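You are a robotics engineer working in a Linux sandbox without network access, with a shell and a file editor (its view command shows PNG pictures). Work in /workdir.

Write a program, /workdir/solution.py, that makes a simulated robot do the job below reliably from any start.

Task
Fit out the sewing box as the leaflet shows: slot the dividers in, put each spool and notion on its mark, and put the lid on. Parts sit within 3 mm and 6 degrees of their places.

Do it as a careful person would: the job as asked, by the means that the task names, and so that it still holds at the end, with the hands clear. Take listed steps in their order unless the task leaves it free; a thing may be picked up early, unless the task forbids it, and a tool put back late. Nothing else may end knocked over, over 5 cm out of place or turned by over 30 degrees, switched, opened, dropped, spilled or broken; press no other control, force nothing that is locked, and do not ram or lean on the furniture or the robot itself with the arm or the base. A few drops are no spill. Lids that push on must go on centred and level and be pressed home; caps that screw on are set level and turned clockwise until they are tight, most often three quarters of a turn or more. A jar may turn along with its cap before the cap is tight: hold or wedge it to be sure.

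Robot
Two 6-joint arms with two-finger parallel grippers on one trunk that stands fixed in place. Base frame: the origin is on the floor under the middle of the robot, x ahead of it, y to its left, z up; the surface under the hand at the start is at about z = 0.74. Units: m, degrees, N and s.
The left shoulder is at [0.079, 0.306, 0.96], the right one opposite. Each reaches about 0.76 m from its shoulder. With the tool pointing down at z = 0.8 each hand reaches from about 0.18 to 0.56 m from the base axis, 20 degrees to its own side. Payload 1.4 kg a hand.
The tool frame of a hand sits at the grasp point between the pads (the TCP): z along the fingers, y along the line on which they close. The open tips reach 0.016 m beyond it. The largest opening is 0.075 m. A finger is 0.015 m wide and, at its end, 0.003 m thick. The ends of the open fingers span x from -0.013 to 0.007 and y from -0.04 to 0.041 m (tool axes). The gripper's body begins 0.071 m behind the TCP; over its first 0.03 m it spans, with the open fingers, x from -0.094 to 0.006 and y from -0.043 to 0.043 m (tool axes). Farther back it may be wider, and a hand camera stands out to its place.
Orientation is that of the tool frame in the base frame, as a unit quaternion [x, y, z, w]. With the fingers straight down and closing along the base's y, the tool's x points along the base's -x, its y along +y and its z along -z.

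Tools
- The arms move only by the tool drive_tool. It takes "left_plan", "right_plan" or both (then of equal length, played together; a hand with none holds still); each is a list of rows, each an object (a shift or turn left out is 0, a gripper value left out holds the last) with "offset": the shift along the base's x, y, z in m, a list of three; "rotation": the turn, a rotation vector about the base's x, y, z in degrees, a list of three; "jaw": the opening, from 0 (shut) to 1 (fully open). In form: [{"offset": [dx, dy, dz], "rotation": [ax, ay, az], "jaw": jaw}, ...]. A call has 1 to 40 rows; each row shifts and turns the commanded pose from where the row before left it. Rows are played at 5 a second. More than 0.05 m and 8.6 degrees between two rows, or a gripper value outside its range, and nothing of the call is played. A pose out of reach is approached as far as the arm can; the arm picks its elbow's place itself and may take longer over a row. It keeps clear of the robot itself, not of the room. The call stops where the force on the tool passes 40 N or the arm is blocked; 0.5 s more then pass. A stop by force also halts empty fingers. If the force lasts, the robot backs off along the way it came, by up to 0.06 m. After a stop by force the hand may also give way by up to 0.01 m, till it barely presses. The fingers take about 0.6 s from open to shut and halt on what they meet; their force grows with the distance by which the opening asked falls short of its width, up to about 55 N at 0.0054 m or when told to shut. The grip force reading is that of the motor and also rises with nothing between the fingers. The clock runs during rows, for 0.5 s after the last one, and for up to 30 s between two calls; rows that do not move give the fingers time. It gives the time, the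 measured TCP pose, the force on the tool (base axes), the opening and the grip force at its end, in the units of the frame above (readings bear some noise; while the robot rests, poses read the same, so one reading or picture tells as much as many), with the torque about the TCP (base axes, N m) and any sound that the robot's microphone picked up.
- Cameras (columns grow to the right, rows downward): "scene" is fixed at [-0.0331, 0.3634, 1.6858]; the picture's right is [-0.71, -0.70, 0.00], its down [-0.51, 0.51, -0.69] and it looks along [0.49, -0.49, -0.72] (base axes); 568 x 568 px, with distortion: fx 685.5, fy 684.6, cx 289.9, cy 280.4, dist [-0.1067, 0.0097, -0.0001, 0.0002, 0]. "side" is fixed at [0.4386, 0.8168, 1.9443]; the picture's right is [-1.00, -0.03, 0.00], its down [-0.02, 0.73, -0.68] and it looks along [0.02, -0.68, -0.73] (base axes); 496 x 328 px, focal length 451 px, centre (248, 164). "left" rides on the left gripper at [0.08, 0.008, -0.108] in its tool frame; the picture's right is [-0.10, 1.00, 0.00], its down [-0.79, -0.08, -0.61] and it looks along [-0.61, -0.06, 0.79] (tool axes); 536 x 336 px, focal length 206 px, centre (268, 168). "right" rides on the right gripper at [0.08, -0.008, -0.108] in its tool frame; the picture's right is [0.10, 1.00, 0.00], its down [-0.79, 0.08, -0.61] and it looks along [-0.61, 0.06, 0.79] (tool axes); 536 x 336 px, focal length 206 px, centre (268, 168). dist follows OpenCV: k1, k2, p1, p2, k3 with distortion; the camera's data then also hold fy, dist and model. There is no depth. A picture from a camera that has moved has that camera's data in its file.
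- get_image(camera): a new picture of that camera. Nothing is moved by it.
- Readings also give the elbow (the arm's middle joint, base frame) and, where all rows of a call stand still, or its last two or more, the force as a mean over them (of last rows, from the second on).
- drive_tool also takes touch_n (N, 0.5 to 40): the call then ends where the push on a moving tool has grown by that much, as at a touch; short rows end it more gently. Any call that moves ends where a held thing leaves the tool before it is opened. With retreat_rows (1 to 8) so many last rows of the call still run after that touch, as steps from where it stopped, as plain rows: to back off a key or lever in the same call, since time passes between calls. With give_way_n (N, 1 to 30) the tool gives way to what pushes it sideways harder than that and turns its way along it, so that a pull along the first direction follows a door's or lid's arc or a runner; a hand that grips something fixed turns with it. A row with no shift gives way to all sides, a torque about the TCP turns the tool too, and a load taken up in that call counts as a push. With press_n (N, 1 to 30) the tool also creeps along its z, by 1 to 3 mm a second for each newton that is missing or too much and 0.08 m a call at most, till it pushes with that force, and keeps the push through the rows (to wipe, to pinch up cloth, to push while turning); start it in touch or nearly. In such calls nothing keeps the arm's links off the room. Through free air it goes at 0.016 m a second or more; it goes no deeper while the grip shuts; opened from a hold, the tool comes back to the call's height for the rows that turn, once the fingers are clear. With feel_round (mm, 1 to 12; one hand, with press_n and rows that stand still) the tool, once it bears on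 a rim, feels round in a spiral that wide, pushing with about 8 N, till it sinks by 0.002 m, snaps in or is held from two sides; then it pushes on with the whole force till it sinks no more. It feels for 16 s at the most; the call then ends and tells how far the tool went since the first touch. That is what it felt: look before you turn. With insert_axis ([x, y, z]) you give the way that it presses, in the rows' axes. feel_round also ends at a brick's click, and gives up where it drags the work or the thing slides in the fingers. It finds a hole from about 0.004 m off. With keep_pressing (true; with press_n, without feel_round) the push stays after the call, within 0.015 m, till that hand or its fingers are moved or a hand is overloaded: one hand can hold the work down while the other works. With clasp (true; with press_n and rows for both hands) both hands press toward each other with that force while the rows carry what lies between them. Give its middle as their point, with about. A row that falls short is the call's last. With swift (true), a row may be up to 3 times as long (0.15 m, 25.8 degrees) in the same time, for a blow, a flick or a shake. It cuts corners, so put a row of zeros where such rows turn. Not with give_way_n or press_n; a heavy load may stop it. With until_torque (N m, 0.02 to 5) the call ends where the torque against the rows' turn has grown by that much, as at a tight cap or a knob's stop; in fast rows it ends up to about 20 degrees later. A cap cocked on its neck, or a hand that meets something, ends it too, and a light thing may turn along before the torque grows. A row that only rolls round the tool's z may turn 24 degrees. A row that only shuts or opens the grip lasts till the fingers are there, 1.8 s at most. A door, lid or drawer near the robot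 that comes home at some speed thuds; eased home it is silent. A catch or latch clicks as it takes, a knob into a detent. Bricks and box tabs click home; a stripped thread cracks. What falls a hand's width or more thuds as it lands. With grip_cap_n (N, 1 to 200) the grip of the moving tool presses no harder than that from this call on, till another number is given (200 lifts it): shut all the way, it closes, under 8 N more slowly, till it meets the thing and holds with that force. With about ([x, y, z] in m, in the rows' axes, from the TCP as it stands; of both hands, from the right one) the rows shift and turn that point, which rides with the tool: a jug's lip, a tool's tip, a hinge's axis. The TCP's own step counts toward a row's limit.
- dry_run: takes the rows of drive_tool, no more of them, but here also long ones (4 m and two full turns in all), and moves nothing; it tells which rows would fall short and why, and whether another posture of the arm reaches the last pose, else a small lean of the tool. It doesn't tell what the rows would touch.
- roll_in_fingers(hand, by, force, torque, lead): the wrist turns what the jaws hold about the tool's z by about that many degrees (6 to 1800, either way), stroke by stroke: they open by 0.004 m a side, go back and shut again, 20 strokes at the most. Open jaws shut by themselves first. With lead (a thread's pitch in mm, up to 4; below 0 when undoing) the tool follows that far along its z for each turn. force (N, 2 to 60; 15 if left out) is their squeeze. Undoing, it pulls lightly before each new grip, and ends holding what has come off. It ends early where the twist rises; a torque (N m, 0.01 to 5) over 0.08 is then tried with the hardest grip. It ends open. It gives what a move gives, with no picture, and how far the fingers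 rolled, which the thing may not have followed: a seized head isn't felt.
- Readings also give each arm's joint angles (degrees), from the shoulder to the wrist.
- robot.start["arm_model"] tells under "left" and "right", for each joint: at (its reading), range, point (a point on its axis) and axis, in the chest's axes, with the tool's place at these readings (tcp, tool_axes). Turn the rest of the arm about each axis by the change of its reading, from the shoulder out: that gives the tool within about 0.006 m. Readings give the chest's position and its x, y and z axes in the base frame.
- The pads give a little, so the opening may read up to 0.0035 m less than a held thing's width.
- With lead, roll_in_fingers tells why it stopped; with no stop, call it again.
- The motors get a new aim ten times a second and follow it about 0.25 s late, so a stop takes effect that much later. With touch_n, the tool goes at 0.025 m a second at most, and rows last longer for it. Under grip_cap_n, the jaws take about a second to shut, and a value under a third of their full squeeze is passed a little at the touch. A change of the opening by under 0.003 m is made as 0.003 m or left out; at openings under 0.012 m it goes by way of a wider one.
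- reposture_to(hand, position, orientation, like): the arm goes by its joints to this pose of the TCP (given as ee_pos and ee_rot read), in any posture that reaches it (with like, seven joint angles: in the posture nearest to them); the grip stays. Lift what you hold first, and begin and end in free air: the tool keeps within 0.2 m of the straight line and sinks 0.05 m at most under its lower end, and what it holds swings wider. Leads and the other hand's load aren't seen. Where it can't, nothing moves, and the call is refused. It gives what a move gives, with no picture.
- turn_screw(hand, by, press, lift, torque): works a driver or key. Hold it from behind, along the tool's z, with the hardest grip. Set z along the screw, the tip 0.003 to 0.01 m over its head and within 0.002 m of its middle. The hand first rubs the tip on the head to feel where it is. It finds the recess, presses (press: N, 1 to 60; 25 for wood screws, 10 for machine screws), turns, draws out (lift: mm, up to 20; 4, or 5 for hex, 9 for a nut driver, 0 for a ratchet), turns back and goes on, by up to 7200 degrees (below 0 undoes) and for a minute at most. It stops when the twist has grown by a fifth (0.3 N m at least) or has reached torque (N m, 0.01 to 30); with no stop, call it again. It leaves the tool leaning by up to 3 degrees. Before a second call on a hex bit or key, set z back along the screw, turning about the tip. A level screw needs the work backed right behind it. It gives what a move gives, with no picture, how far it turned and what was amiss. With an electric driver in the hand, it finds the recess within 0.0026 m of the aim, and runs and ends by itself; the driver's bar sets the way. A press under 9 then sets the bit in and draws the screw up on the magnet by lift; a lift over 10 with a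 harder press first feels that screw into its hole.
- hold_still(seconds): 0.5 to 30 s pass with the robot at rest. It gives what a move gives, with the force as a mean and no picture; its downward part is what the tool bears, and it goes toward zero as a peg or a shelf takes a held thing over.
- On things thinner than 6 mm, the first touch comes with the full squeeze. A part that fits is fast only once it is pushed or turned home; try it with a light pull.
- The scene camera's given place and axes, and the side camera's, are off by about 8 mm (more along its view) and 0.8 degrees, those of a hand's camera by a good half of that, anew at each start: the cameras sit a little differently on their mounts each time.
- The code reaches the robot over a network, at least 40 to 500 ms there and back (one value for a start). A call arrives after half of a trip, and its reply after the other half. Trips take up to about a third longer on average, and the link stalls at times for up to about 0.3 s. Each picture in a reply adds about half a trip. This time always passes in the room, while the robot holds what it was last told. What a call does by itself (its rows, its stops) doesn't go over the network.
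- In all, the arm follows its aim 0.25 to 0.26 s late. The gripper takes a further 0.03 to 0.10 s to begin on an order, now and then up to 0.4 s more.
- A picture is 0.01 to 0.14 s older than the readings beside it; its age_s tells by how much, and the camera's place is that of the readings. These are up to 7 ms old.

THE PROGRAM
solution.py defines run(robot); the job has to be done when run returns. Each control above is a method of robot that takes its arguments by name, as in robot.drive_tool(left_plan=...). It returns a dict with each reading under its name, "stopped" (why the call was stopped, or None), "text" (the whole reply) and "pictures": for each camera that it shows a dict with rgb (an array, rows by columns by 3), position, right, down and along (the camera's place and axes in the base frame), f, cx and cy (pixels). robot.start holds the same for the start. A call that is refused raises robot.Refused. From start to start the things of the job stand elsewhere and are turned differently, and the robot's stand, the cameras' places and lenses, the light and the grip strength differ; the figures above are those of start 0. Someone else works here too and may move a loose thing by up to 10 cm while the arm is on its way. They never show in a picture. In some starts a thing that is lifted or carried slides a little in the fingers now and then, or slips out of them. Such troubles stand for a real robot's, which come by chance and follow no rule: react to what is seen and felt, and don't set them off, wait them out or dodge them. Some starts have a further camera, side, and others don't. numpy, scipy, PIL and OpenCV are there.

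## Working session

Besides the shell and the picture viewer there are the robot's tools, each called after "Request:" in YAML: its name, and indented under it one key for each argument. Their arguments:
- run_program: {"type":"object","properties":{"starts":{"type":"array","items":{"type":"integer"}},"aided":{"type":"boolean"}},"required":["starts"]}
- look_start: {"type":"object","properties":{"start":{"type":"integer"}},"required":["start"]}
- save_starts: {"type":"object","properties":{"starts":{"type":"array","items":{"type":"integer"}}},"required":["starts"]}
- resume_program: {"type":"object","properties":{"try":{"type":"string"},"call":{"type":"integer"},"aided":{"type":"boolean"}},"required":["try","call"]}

Start 0 reads:
t: 0.0
left_ee_pos: [0.3036, 0.3866, 0.9672]
left_ee_rot: [-0.001, 1.0, 0.004, -0.001]
left_force: [0.1, -1.0, -0.6]
left_ft_torque: [0.0, 0.01, -0.01]
left_grip_width: 0.075
left_grip_force: 0.0
left_joint angles: [-16.5, 6.2, 0.0, 100.9, 72.9, 90.6, -16.4]
left_elbow: [0.107, 0.3139, 1.222]
right_ee_pos: [0.3003, -0.2574, 0.97]
right_ee_rot: [0.001, 1.0, 0.003, 0.004]
right_force: [0.4, 0.0, 0.2]
right_ft_torque: [-0.01, -0.02, -0.03]
right_grip_width: 0.075
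right_grip_force: 0.0
right_joint angles: [8.3, 2.9, 0.0, 103.9, 72.7, 89.6, 8.4]
right_elbow: [0.0933, -0.2948, 1.2239]
chest position: [-0.0001, 0.0001, 0.9601]
chest axes: [[1.0, 0.0, 0.0], [0.0, 1.0, 0.0], [0.0, 0.0, 1.0]]
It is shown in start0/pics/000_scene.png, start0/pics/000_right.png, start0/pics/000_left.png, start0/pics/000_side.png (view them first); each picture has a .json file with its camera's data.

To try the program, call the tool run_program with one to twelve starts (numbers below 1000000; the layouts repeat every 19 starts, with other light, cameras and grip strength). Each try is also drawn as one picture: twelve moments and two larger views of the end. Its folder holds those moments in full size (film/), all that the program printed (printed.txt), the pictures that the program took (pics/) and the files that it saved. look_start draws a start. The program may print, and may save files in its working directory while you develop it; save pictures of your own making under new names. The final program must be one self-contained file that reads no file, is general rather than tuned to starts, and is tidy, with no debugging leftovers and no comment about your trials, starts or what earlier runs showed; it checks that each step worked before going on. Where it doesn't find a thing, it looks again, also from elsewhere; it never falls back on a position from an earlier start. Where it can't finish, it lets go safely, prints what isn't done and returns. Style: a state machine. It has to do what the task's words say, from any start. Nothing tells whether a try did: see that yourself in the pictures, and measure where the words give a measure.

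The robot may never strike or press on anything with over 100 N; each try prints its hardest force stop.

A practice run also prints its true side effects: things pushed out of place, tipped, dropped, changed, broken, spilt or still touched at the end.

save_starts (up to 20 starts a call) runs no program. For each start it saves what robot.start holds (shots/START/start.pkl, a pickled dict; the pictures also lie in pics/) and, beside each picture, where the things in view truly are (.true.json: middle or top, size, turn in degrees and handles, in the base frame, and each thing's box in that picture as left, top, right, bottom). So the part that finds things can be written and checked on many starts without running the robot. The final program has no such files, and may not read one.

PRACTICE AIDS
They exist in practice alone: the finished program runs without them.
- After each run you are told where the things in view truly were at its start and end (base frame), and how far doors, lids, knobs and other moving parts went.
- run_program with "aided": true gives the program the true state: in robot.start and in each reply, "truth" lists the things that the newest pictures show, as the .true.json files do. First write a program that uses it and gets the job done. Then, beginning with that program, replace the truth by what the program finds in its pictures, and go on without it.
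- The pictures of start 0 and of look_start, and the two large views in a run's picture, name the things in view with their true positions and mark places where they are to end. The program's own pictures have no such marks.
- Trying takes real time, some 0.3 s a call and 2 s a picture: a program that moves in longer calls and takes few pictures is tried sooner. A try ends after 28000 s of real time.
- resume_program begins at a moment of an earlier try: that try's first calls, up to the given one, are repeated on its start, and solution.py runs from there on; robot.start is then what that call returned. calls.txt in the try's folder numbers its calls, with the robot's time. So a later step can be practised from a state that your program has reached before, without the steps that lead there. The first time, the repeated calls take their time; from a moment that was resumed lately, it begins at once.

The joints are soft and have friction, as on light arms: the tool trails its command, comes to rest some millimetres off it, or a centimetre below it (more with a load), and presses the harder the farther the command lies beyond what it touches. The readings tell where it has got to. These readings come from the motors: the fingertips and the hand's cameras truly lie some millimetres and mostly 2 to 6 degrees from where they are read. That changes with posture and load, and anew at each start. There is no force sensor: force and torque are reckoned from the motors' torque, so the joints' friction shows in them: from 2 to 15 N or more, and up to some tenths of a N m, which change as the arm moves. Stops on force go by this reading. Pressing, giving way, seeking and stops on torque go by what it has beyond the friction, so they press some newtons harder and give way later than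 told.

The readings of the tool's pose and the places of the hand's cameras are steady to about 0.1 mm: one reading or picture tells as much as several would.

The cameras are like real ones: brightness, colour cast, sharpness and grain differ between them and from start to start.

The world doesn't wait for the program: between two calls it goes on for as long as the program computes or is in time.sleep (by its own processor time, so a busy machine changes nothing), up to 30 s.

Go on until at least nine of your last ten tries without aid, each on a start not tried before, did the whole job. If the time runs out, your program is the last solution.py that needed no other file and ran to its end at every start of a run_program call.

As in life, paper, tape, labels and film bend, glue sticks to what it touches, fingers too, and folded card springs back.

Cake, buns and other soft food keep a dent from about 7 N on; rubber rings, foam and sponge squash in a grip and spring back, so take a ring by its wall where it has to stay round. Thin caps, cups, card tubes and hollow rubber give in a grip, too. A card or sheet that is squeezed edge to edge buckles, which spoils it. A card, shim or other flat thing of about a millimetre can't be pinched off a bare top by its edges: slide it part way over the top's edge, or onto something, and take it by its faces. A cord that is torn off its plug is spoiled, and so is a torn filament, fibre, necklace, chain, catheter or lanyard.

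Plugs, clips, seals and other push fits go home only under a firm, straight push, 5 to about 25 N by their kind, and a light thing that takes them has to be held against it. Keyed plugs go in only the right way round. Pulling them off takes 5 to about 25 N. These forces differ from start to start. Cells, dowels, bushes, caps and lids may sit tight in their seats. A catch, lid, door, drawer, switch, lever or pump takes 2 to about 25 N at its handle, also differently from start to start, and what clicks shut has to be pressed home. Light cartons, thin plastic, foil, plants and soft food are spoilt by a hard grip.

```bash
cd /workdir; ls -laR . | head -50; nproc; free -g; python3 -c "import cv2, numpy, scipy; print(cv2.__version__, numpy.__version__, scipy.__version__)"; python3 --version
```

```text
.:
total 16
drwxr-xr-x  4 agent agent 4096 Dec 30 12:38 .
drwxr-xr-x 22 root  root  4096 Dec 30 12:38 ..
drwxr-xr-x  2 agent agent 4096 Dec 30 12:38 pics
drwxr-xr-x  3 agent agent 4096 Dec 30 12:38 start0

./pics:
total 8
drwxr-xr-x 2 agent agent 4096 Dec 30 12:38 .
drwxr-xr-x 4 agent agent 4096 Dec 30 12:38 ..

./start0:
total 12
drwxr-xr-x 3 agent agent 4096 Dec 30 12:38 .
drwxr-xr-x 4 agent agent 4096 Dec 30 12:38 ..
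drwxr-xr-x 2 agent agent 4096 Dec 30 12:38 pics

./start0/pics:
total 1260
drwxr-xr-x 2 agent agent   4096 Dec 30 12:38 .
drwxr-xr-x 3 agent agent   4096 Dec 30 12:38 ..
-rw-r--r-- 1 agent agent    199 Jan  1  1970 000_left.json
-rw-r--r-- 1 agent agent 244758 Jan  1  1970 000_left.png
-rw-r--r-- 1 agent agent    197 Jan  1  1970 000_right.json
-rw-r--r-- 1 agent agent 234927 Jan  1  1970 000_right.png
-rw-r--r-- 1 agent agent    278 Jan  1  1970 000_scene.json
-rw-r--r-- 1 agent agent 500130 Jan  1  1970 000_scene.png
-rw-r--r-- 1 agent agent    198 Jan  1  1970 000_side.json
-rw-r--r-- 1 agent agent 277219 Jan  1  1970 000_side.png
2
               total        used        free      shared  buff/cache   available
Mem:               3           0           3           0           0           3
Swap:              0           0           0
4.12.0 2.3.5 1.16.1
Python 3.13.15
```

View /workdir/start0/pics/000_scene.png

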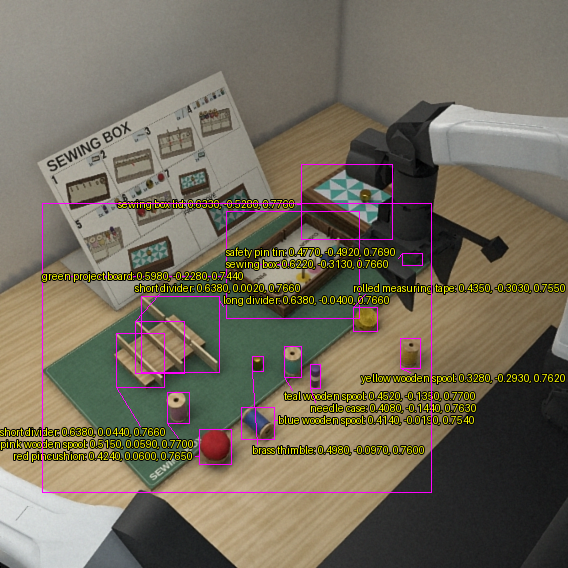

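View /workdir/start0/pics/000_right.png

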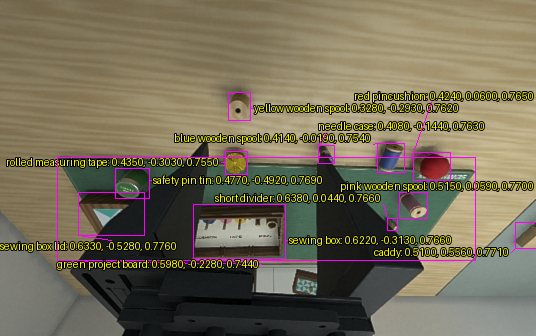

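View /workdir/start0/pics/000_left.png

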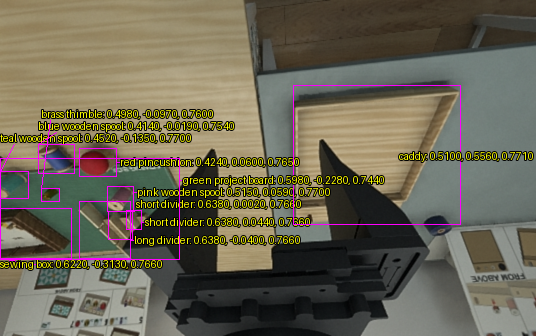

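View /workdir/start0/pics/000_side.png

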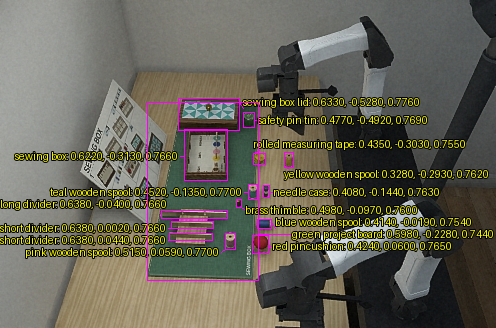

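Request:
save_starts:
  starts: [0,1,2,3,4,5,6,7,8,9,10,11,12,13,14,15,16,17,18]

```text
shots/0: start.pkl, pics/000_scene.true.json, pics/000_right.true.json, pics/000_left.true.json, pics/000_side.true.json
shots/1: start.pkl, pics/000_scene.true.json, pics/000_right.true.json, pics/000_left.true.json, pics/000_side.true.json
shots/2: start.pkl, pics/000_scene.true.json, pics/000_right.true.json, pics/000_left.true.json, pics/000_side.true.json
shots/3: start.pkl, pics/000_scene.true.json, pics/000_right.true.json, pics/000_left.true.json, pics/000_side.true.json
shots/4: start.pkl, pics/000_scene.true.json, pics/000_right.true.json, pics/000_left.true.json, pics/000_side.true.json
shots/5: start.pkl, pics/000_scene.true.json, pics/000_right.true.json, pics/000_left.true.json, pics/000_side.true.json
shots/6: start.pkl, pics/000_scene.true.json, pics/000_right.true.json, pics/000_left.true.json, pics/000_side.true.json
shots/7: start.pkl, pics/000_scene.true.json, pics/000_right.true.json, pics/000_left.true.json, pics/000_side.true.json
shots/8: start.pkl, pics/000_scene.true.json, pics/000_right.true.json, pics/000_left.true.json, pics/000_side.true.json
shots/9: start.pkl, pics/000_scene.true.json, pics/000_right.true.json, pics/000_left.true.json, pics/000_side.true.json
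shots/10: start.pkl, pics/000_scene.true.json, pics/000_right.true.json, pics/000_left.true.json, pics/000_side.true.json
shots/11: start.pkl, pics/000_scene.true.json, pics/000_right.true.json, pics/000_left.true.json, pics/000_side.true.json
shots/12: start.pkl, pics/000_scene.true.json, pics/000_right.true.json, pics/000_left.true.json, pics/000_side.true.json
shots/13: start.pkl, pics/000_scene.true.json, pics/000_right.true.json, pics/000_left.true.json, pics/000_side.true.json
shots/14: start.pkl, pics/000_scene.true.json, pics/000_right.true.json, pics/000_left.true.json, pics/000_side.true.json
shots/15: start.pkl, pics/000_scene.true.json, pics/000_right.true.json, pics/000_left.true.json, pics/000_side.true.json
shots/16: start.pkl, pics/000_scene.true.json, pics/000_right.true.json, pics/000_left.true.json, pics/000_side.true.json
shots/17: start.pkl, pics/000_scene.true.json, pics/000_right.true.json, pics/000_left.true.json, pics/000_side.true.json
shots/18: start.pkl, pics/000_scene.true.json, pics/000_right.true.json, pics/000_left.true.json, pics/000_side.true.json
```

```bash
cd /workdir; cat start0/pics/*.json; ls -R shots | head -40; pip list 2>/dev/null
```

```text
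{"position": [0.2243, 0.3933, 1.0753], "right": [0.0959, 0.9953, 0.0084], "down": [0.7882, -0.0811, 0.6101], "along": [0.6079, -0.0519, -0.7923], "f": 206.4, "cx": 268.0, "cy": 168.0, "age_s": 0.028}{"position": [0.2186, -0.2673, 1.079], "right": [-0.0947, 0.9955, 0.006], "down": [0.7815, 0.0707, 0.6199], "along": [0.6167, 0.0634, -0.7847], "f": 206.4, "cx": 268.0, "cy": 168.0, "age_s": 0.034}{"position": [-0.0331, 0.3634, 1.6858], "right": [-0.7115, -0.7027, 0.0], "down": [-0.5074, 0.5138, -0.6918], "along": [0.4861, -0.4922, -0.7221], "f": 685.5, "cx": 289.9, "cy": 280.4, "fy": 684.6, "dist": [-0.1067, 0.0097, -0.0001, 0.0002, 0], "model": "radial", "age_s": 0.11}{"position": [0.4386, 0.8168, 1.9443], "right": [-0.9995, -0.0315, 0.0], "down": [-0.023, 0.7314, -0.6816], "along": [0.0214, -0.6813, -0.7317], "f": 450.6, "cx": 248.0, "cy": 164.0, "age_s": 0.074}shots:
0
1
10
11
12
13
14
15
16
17
18
2
3
4
5
6
7
8
9

shots/0:
pics
start.pkl

shots/0/pics:
000_left.json
000_left.png
000_left.true.json
000_right.json
000_right.png
000_right.true.json
000_scene.json
000_scene.png
000_scene.true.json
000_side.json
000_side.png
000_side.true.json

shots/1:
```

```bash
cd /workdir; cat shots/0/pics/000_scene.true.json; echo; python3 -c "
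import pickle
s=pickle.load(open('shots/0/start.pkl','rb'))
for k,v in s.items():
    if k=='pictures':
        for c,p in v.items(): print(c,{a:(b if a!='rgb' else b.shape) for a,b in p.items()})
    else: print(k,':',v)
"; which gcc g++ cc; python3 -c "import mujoco" ; python3 -c "import numba"; python3 -c "import torch"; python3 -c "import sklearn"; python3 -c "import matplotlib"
```

```text
{"time_s": 0.0, "things": [{"name": "sewing box", "centre": [0.622, -0.313, 0.766], "size": [0.226, 0.146, 0.036], "yaw": 93.0, "tilt": 0, "foot_top_z": [0.748, 0.784], "box": [226, 211, 359, 318]}, {"name": "long divider", "centre": [0.638, -0.04, 0.766], "size": [0.209, 0.004, 0.028], "yaw": 0.0, "tilt": 0, "foot_top_z": [0.752, 0.78], "box": [141, 296, 219, 372]}, {"name": "short divider", "centre": [0.638, 0.002, 0.766], "size": [0.129, 0.004, 0.028], "yaw": 0.0, "tilt": 0, "foot_top_z": [0.752, 0.78], "box": [135, 321, 184, 373]}, {"name": "short divider", "centre": [0.638, 0.044, 0.766], "size": [0.129, 0.004, 0.028], "yaw": 0.0, "tilt": 0, "foot_top_z": [0.752, 0.78], "box": [116, 333, 164, 387]}, {"name": "teal wooden spool", "centre": [0.452, -0.135, 0.77], "size": [0.028, 0.028, 0.045], "yaw": 177.0, "tilt": 0, "foot_top_z": [0.748, 0.793], "box": [284, 346, 301, 377]}, {"name": "blue wooden spool", "centre": [0.414, -0.019, 0.754], "size": [0.028, 0.028, 0.045], "yaw": 90.0, "tilt": 90, "foot_top_z": [0.735, 0.773], "box": [241, 407, 274, 439]}, {"name": "pink wooden spool", "centre": [0.515, 0.059, 0.77], "size": [0.028, 0.028, 0.045], "yaw": -110.0, "tilt": 0, "foot_top_z": [0.748, 0.793], "box": [167, 392, 189, 423]}, {"name": "yellow wooden spool", "centre": [0.328, -0.293, 0.762], "size": [0.028, 0.028, 0.045], "yaw": 59.0, "tilt": 0, "foot_top_z": [0.74, 0.785],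 "box": [400, 338, 420, 368]}, {"name": "brass thimble", "centre": [0.498, -0.097, 0.76], "size": [0.018, 0.018, 0.024], "yaw": -151.0, "tilt": 0, "foot_top_z": [0.748, 0.772], "box": [252, 356, 263, 371]}, {"name": "needle case", "centre": [0.408, -0.144, 0.763], "size": [0.017, 0.017, 0.047], "yaw": 60.0, "tilt": 0, "foot_top_z": [0.74, 0.787], "box": [310, 364, 320, 388]}, {"name": "red pincushion", "centre": [0.424, 0.06, 0.765], "size": [0.047, 0.047, 0.042], "yaw": 82.0, "tilt": 13, "foot_top_z": [0.738, 0.792], "box": [199, 429, 231, 464]}, {"name": "rolled measuring tape", "centre": [0.435, -0.303, 0.755], "size": [0.038, 0.038, 0.019], "yaw": -90.0, "tilt": 19, "foot_top_z": [0.74, 0.77], "box": [353, 307, 377, 331]}, {"name": "safety pin tin", "centre": [0.477, -0.492, 0.769], "size": [0.04, 0.04, 0.043], "yaw": 65.0, "tilt": 0, "foot_top_z": [0.748, 0.791], "box": [402, 253, 422, 265]}, {"name": "sewing box lid", "centre": [0.633, -0.528, 0.776], "size": [0.226, 0.146, 0.057], "yaw": 0.0, "tilt": 0, "foot_top_z": [0.748, 0.805], "box": [301, 164, 392, 239]}, {"name": "caddy", "centre": [0.51, 0.556, 0.771], "size": [0.25, 0.315, 0.062], "yaw": -90.0, "tilt": 0, "foot_top_z": [0.74, 0.802]}, {"name": "green project board", "centre": [0.598, -0.228, 0.744], "size": [0.8, 0.31, 0.008], "yaw": -90.0, "tilt": 0, "foot_top_z": [0.74, 0.748], "box": [42, 203, 431, 492]}]}
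stopped : None
text : t: 0.0
left_ee_pos: [0.3036, 0.3866, 0.9672]
left_ee_rot: [-0.001, 1.0, 0.004, -0.001]
left_force: [0.1, -1.0, -0.6]
left_ft_torque: [0.0, 0.01, -0.01]
left_grip_width: 0.075
left_grip_force: 0.0
left_joint angles: [-16.5, 6.2, 0.0, 100.9, 72.9, 90.6, -16.4]
left_elbow: [0.107, 0.3139, 1.222]
right_ee_pos: [0.3003, -0.2574, 0.97]
right_ee_rot: [0.001, 1.0, 0.003, 0.004]
right_force: [0.4, 0.0, 0.2]
right_ft_torque: [-0.01, -0.02, -0.03]
right_grip_width: 0.075
right_grip_force: 0.0
right_joint angles: [8.3, 2.9, 0.0, 103.9, 72.7, 89.6, 8.4]
right_elbow: [0.0933, -0.2948, 1.2239]
chest position: [-0.0001, 0.0001, 0.9601]
chest axes: [[1.0, 0.0, 0.0], [0.0, 1.0, 0.0], [0.0, 0.0, 1.0]]
t : 0.0
left_ee_pos : [0.3036, 0.3866, 0.9672]
left_ee_rot : [-0.001, 1.0, 0.004, -0.001]
left_force : [0.1, -1.0, -0.6]
left_ft_torque : [0.0, 0.01, -0.01]
left_grip_width : 0.075
left_grip_force : 0.0
left_joint angles : [-16.5, 6.2, 0.0, 100.9, 72.9, 90.6, -16.4]
left_elbow : [0.107, 0.3139, 1.222]
right_ee_pos : [0.3003, -0.2574, 0.97]
right_ee_rot : [0.001, 1.0, 0.003, 0.004]
right_force : [0.4, 0.0, 0.2]
right_ft_torque : [-0.01, -0.02, -0.03]
right_grip_width : 0.075
right_grip_force : 0.0
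right_joint angles : [8.3, 2.9, 0.0, 103.9, 72.7, 89.6, 8.4]
right_elbow : [0.0933, -0.2948, 1.2239]
chest position : [-0.0001, 0.0001, 0.9601]
chest axes : [[1.0, 0.0, 0.0], [0.0, 1.0, 0.0], [0.0, 0.0, 1.0]]
scene {'position': array([-0.0331,  0.3634,  1.6858]), 'right': array([-0.7115, -0.7027,  0.    ]), 'down': array([-0.5074,  0.5138, -0.6918]), 'along': array([ 0.4861, -0.4922, -0.7221]), 'f': 685.5, 'cx': 289.9, 'cy': 280.4, 'fy': 684.6, 'dist': array([-1.067e-01,  9.700e-03, -1.000e-04,  2.000e-04,  0.000e+00]), 'model': 'radial', 'age_s': 0.11, 'rgb': (568, 568, 3)}
right {'position': array([ 0.2186, -0.2673,  1.079 ]), 'right': array([-0.0947,  0.9955,  0.006 ]), 'down': array([0.7815, 0.0707, 0.6199]), 'along': array([ 0.6167,  0.0634, -0.7847]), 'f': 206.4, 'cx': 268.0, 'cy': 168.0, 'age_s': 0.034, 'rgb': (336, 536, 3)}
left {'position': array([0.2243, 0.3933, 1.0753]), 'right': array([0.0959, 0.9953, 0.0084]), 'down': array([ 0.7882, -0.0811,  0.6101]), 'along': array([ 0.6079, -0.0519, -0.7923]), 'f': 206.4, 'cx': 268.0, 'cy': 168.0, 'age_s': 0.028, 'rgb': (336, 536, 3)}
side {'position': array([0.4386, 0.8168, 1.9443]), 'right': array([-0.9995, -0.0315,  0.    ]), 'down': array([-0.023 ,  0.7314, -0.6816]), 'along': array([ 0.0214, -0.6813, -0.7317]), 'f': 450.6, 'cx': 248.0, 'cy': 164.0, 'age_s': 0.074, 'rgb': (328, 496, 3)}
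arm_model : {'left': {'at': [-16.52, 6.24, 0.0, 100.89, 72.85, 90.55, -16.38], 'range': [[-148.0, 173.0], [-88.0, 118.0], [0.0, 0.0], [2.0, 175.0], [-88.0, 88.0], [2.0, 178.0], [-118.0, 118.0]], 'point': [[0.06, 0.3, -0.0409], [0.0792, 0.3057, 0.0], [0.0792, 0.3057, 0.0], [0.1067, 0.3138, 0.2624], [0.3481, 0.3854, 0.2476], [0.386, 0.3967, 0.1736], [0.348, 0.3858, 0.1383]], 'axis': [[0.0, 0.0, -1.0], [-0.2843, 0.9587, 0.0], [0.0, 0.0, 0.0], [-0.2843, 0.9587, 0.0], [-0.2843, 0.9587, 0.0], [0.9587, 0.2843, 0.0003], [0.0024, -0.0093, 1.0]], 'slides': [False, False, False, False, False, False, False], 'tcp': [0.3037, 0.3869, 0.0074], 'tool_axes': [[-1.0, -0.0025, 0.0024], [-0.0024, 1.0, 0.0093], [-0.0024, 0.0093, -1.0]]}, 'right': {'at': [8.26, 2.86, 0.0, 103.89, 72.72, 89.64, 8.36], 'range': [[-148.0, 173.0], [-88.0, 118.0], [0.0, 0.0], [2.0, 175.0], [-88.0, 88.0], [2.0, 178.0], [-118.0, 118.0]], 'point': [[0.06, -0.3, -0.0409], [0.0798, -0.2971, 0.0], [0.0798, -0.2971, 0.0], [0.0928, -0.2952, 0.2637], [0.3421, -0.259, 0.2505], [0.3819, -0.2533, 0.1769], [0.3431, -0.2587, 0.1412]], 'axis': [[0.0, 0.0, 1.0], [-0.1436, 0.9896, 0.0], [0.0, 0.0, 0.0], [-0.1436, 0.9896, 0.0], [-0.1436, 0.9896, 0.0], [-0.9896, -0.1436, -0.0093], [0.0083, 0.0075, -0.9999]], 'slides': [False, False, False, False, False, False, False], 'tcp': [0.3002, -0.2576, 0.0099], 'tool_axes': [[-1.0, 0.0018, -0.0083], [0.0017, 1.0, 0.0075], [0.0083, 0.0075, -0.9999]]}}which: no gcc in (/usr/local/sbin:/usr/local/bin:/usr/sbin:/usr/bin:/sbin:/bin)
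which: no g++ in (/usr/local/sbin:/usr/local/bin:/usr/sbin:/usr/bin:/sbin:/bin)
which: no cc in (/usr/local/sbin:/usr/local/bin:/usr/sbin:/usr/bin:/sbin:/bin)
Traceback (most recent call last):
  File "<string>", line 1, in <module>
    import numba
ModuleNotFoundError: No module named 'numba'
Traceback (most recent call last):
  File "<string>", line 1, in <module>
    import torch
ModuleNotFoundError: No module named 'torch'
Traceback (most recent call last):
  File "<string>", line 1, in <module>
    import sklearn
ModuleNotFoundError: No module named 'sklearn'
Traceback (most recent call last):
  File "<string>", line 1, in <module>
    import matplotlib
ModuleNotFoundError: No module named 'matplotlib'
```

```bash
cd /workdir; mkdir -p v; python3 -c "
import cv2
im=cv2.imread('shots/0/pics/000_scene.png')
cv2.imwrite('v/a.png',cv2.resize(im,None,fx=2.5,fy=2.5,interpolation=cv2.INTER_CUBIC))
cv2.imwrite('v/b.png',cv2.resize(im[60:320,25:285],None,fx=5,fy=5,interpolation=cv2.INTER_CUBIC))
"
```

```text
(no output)
```

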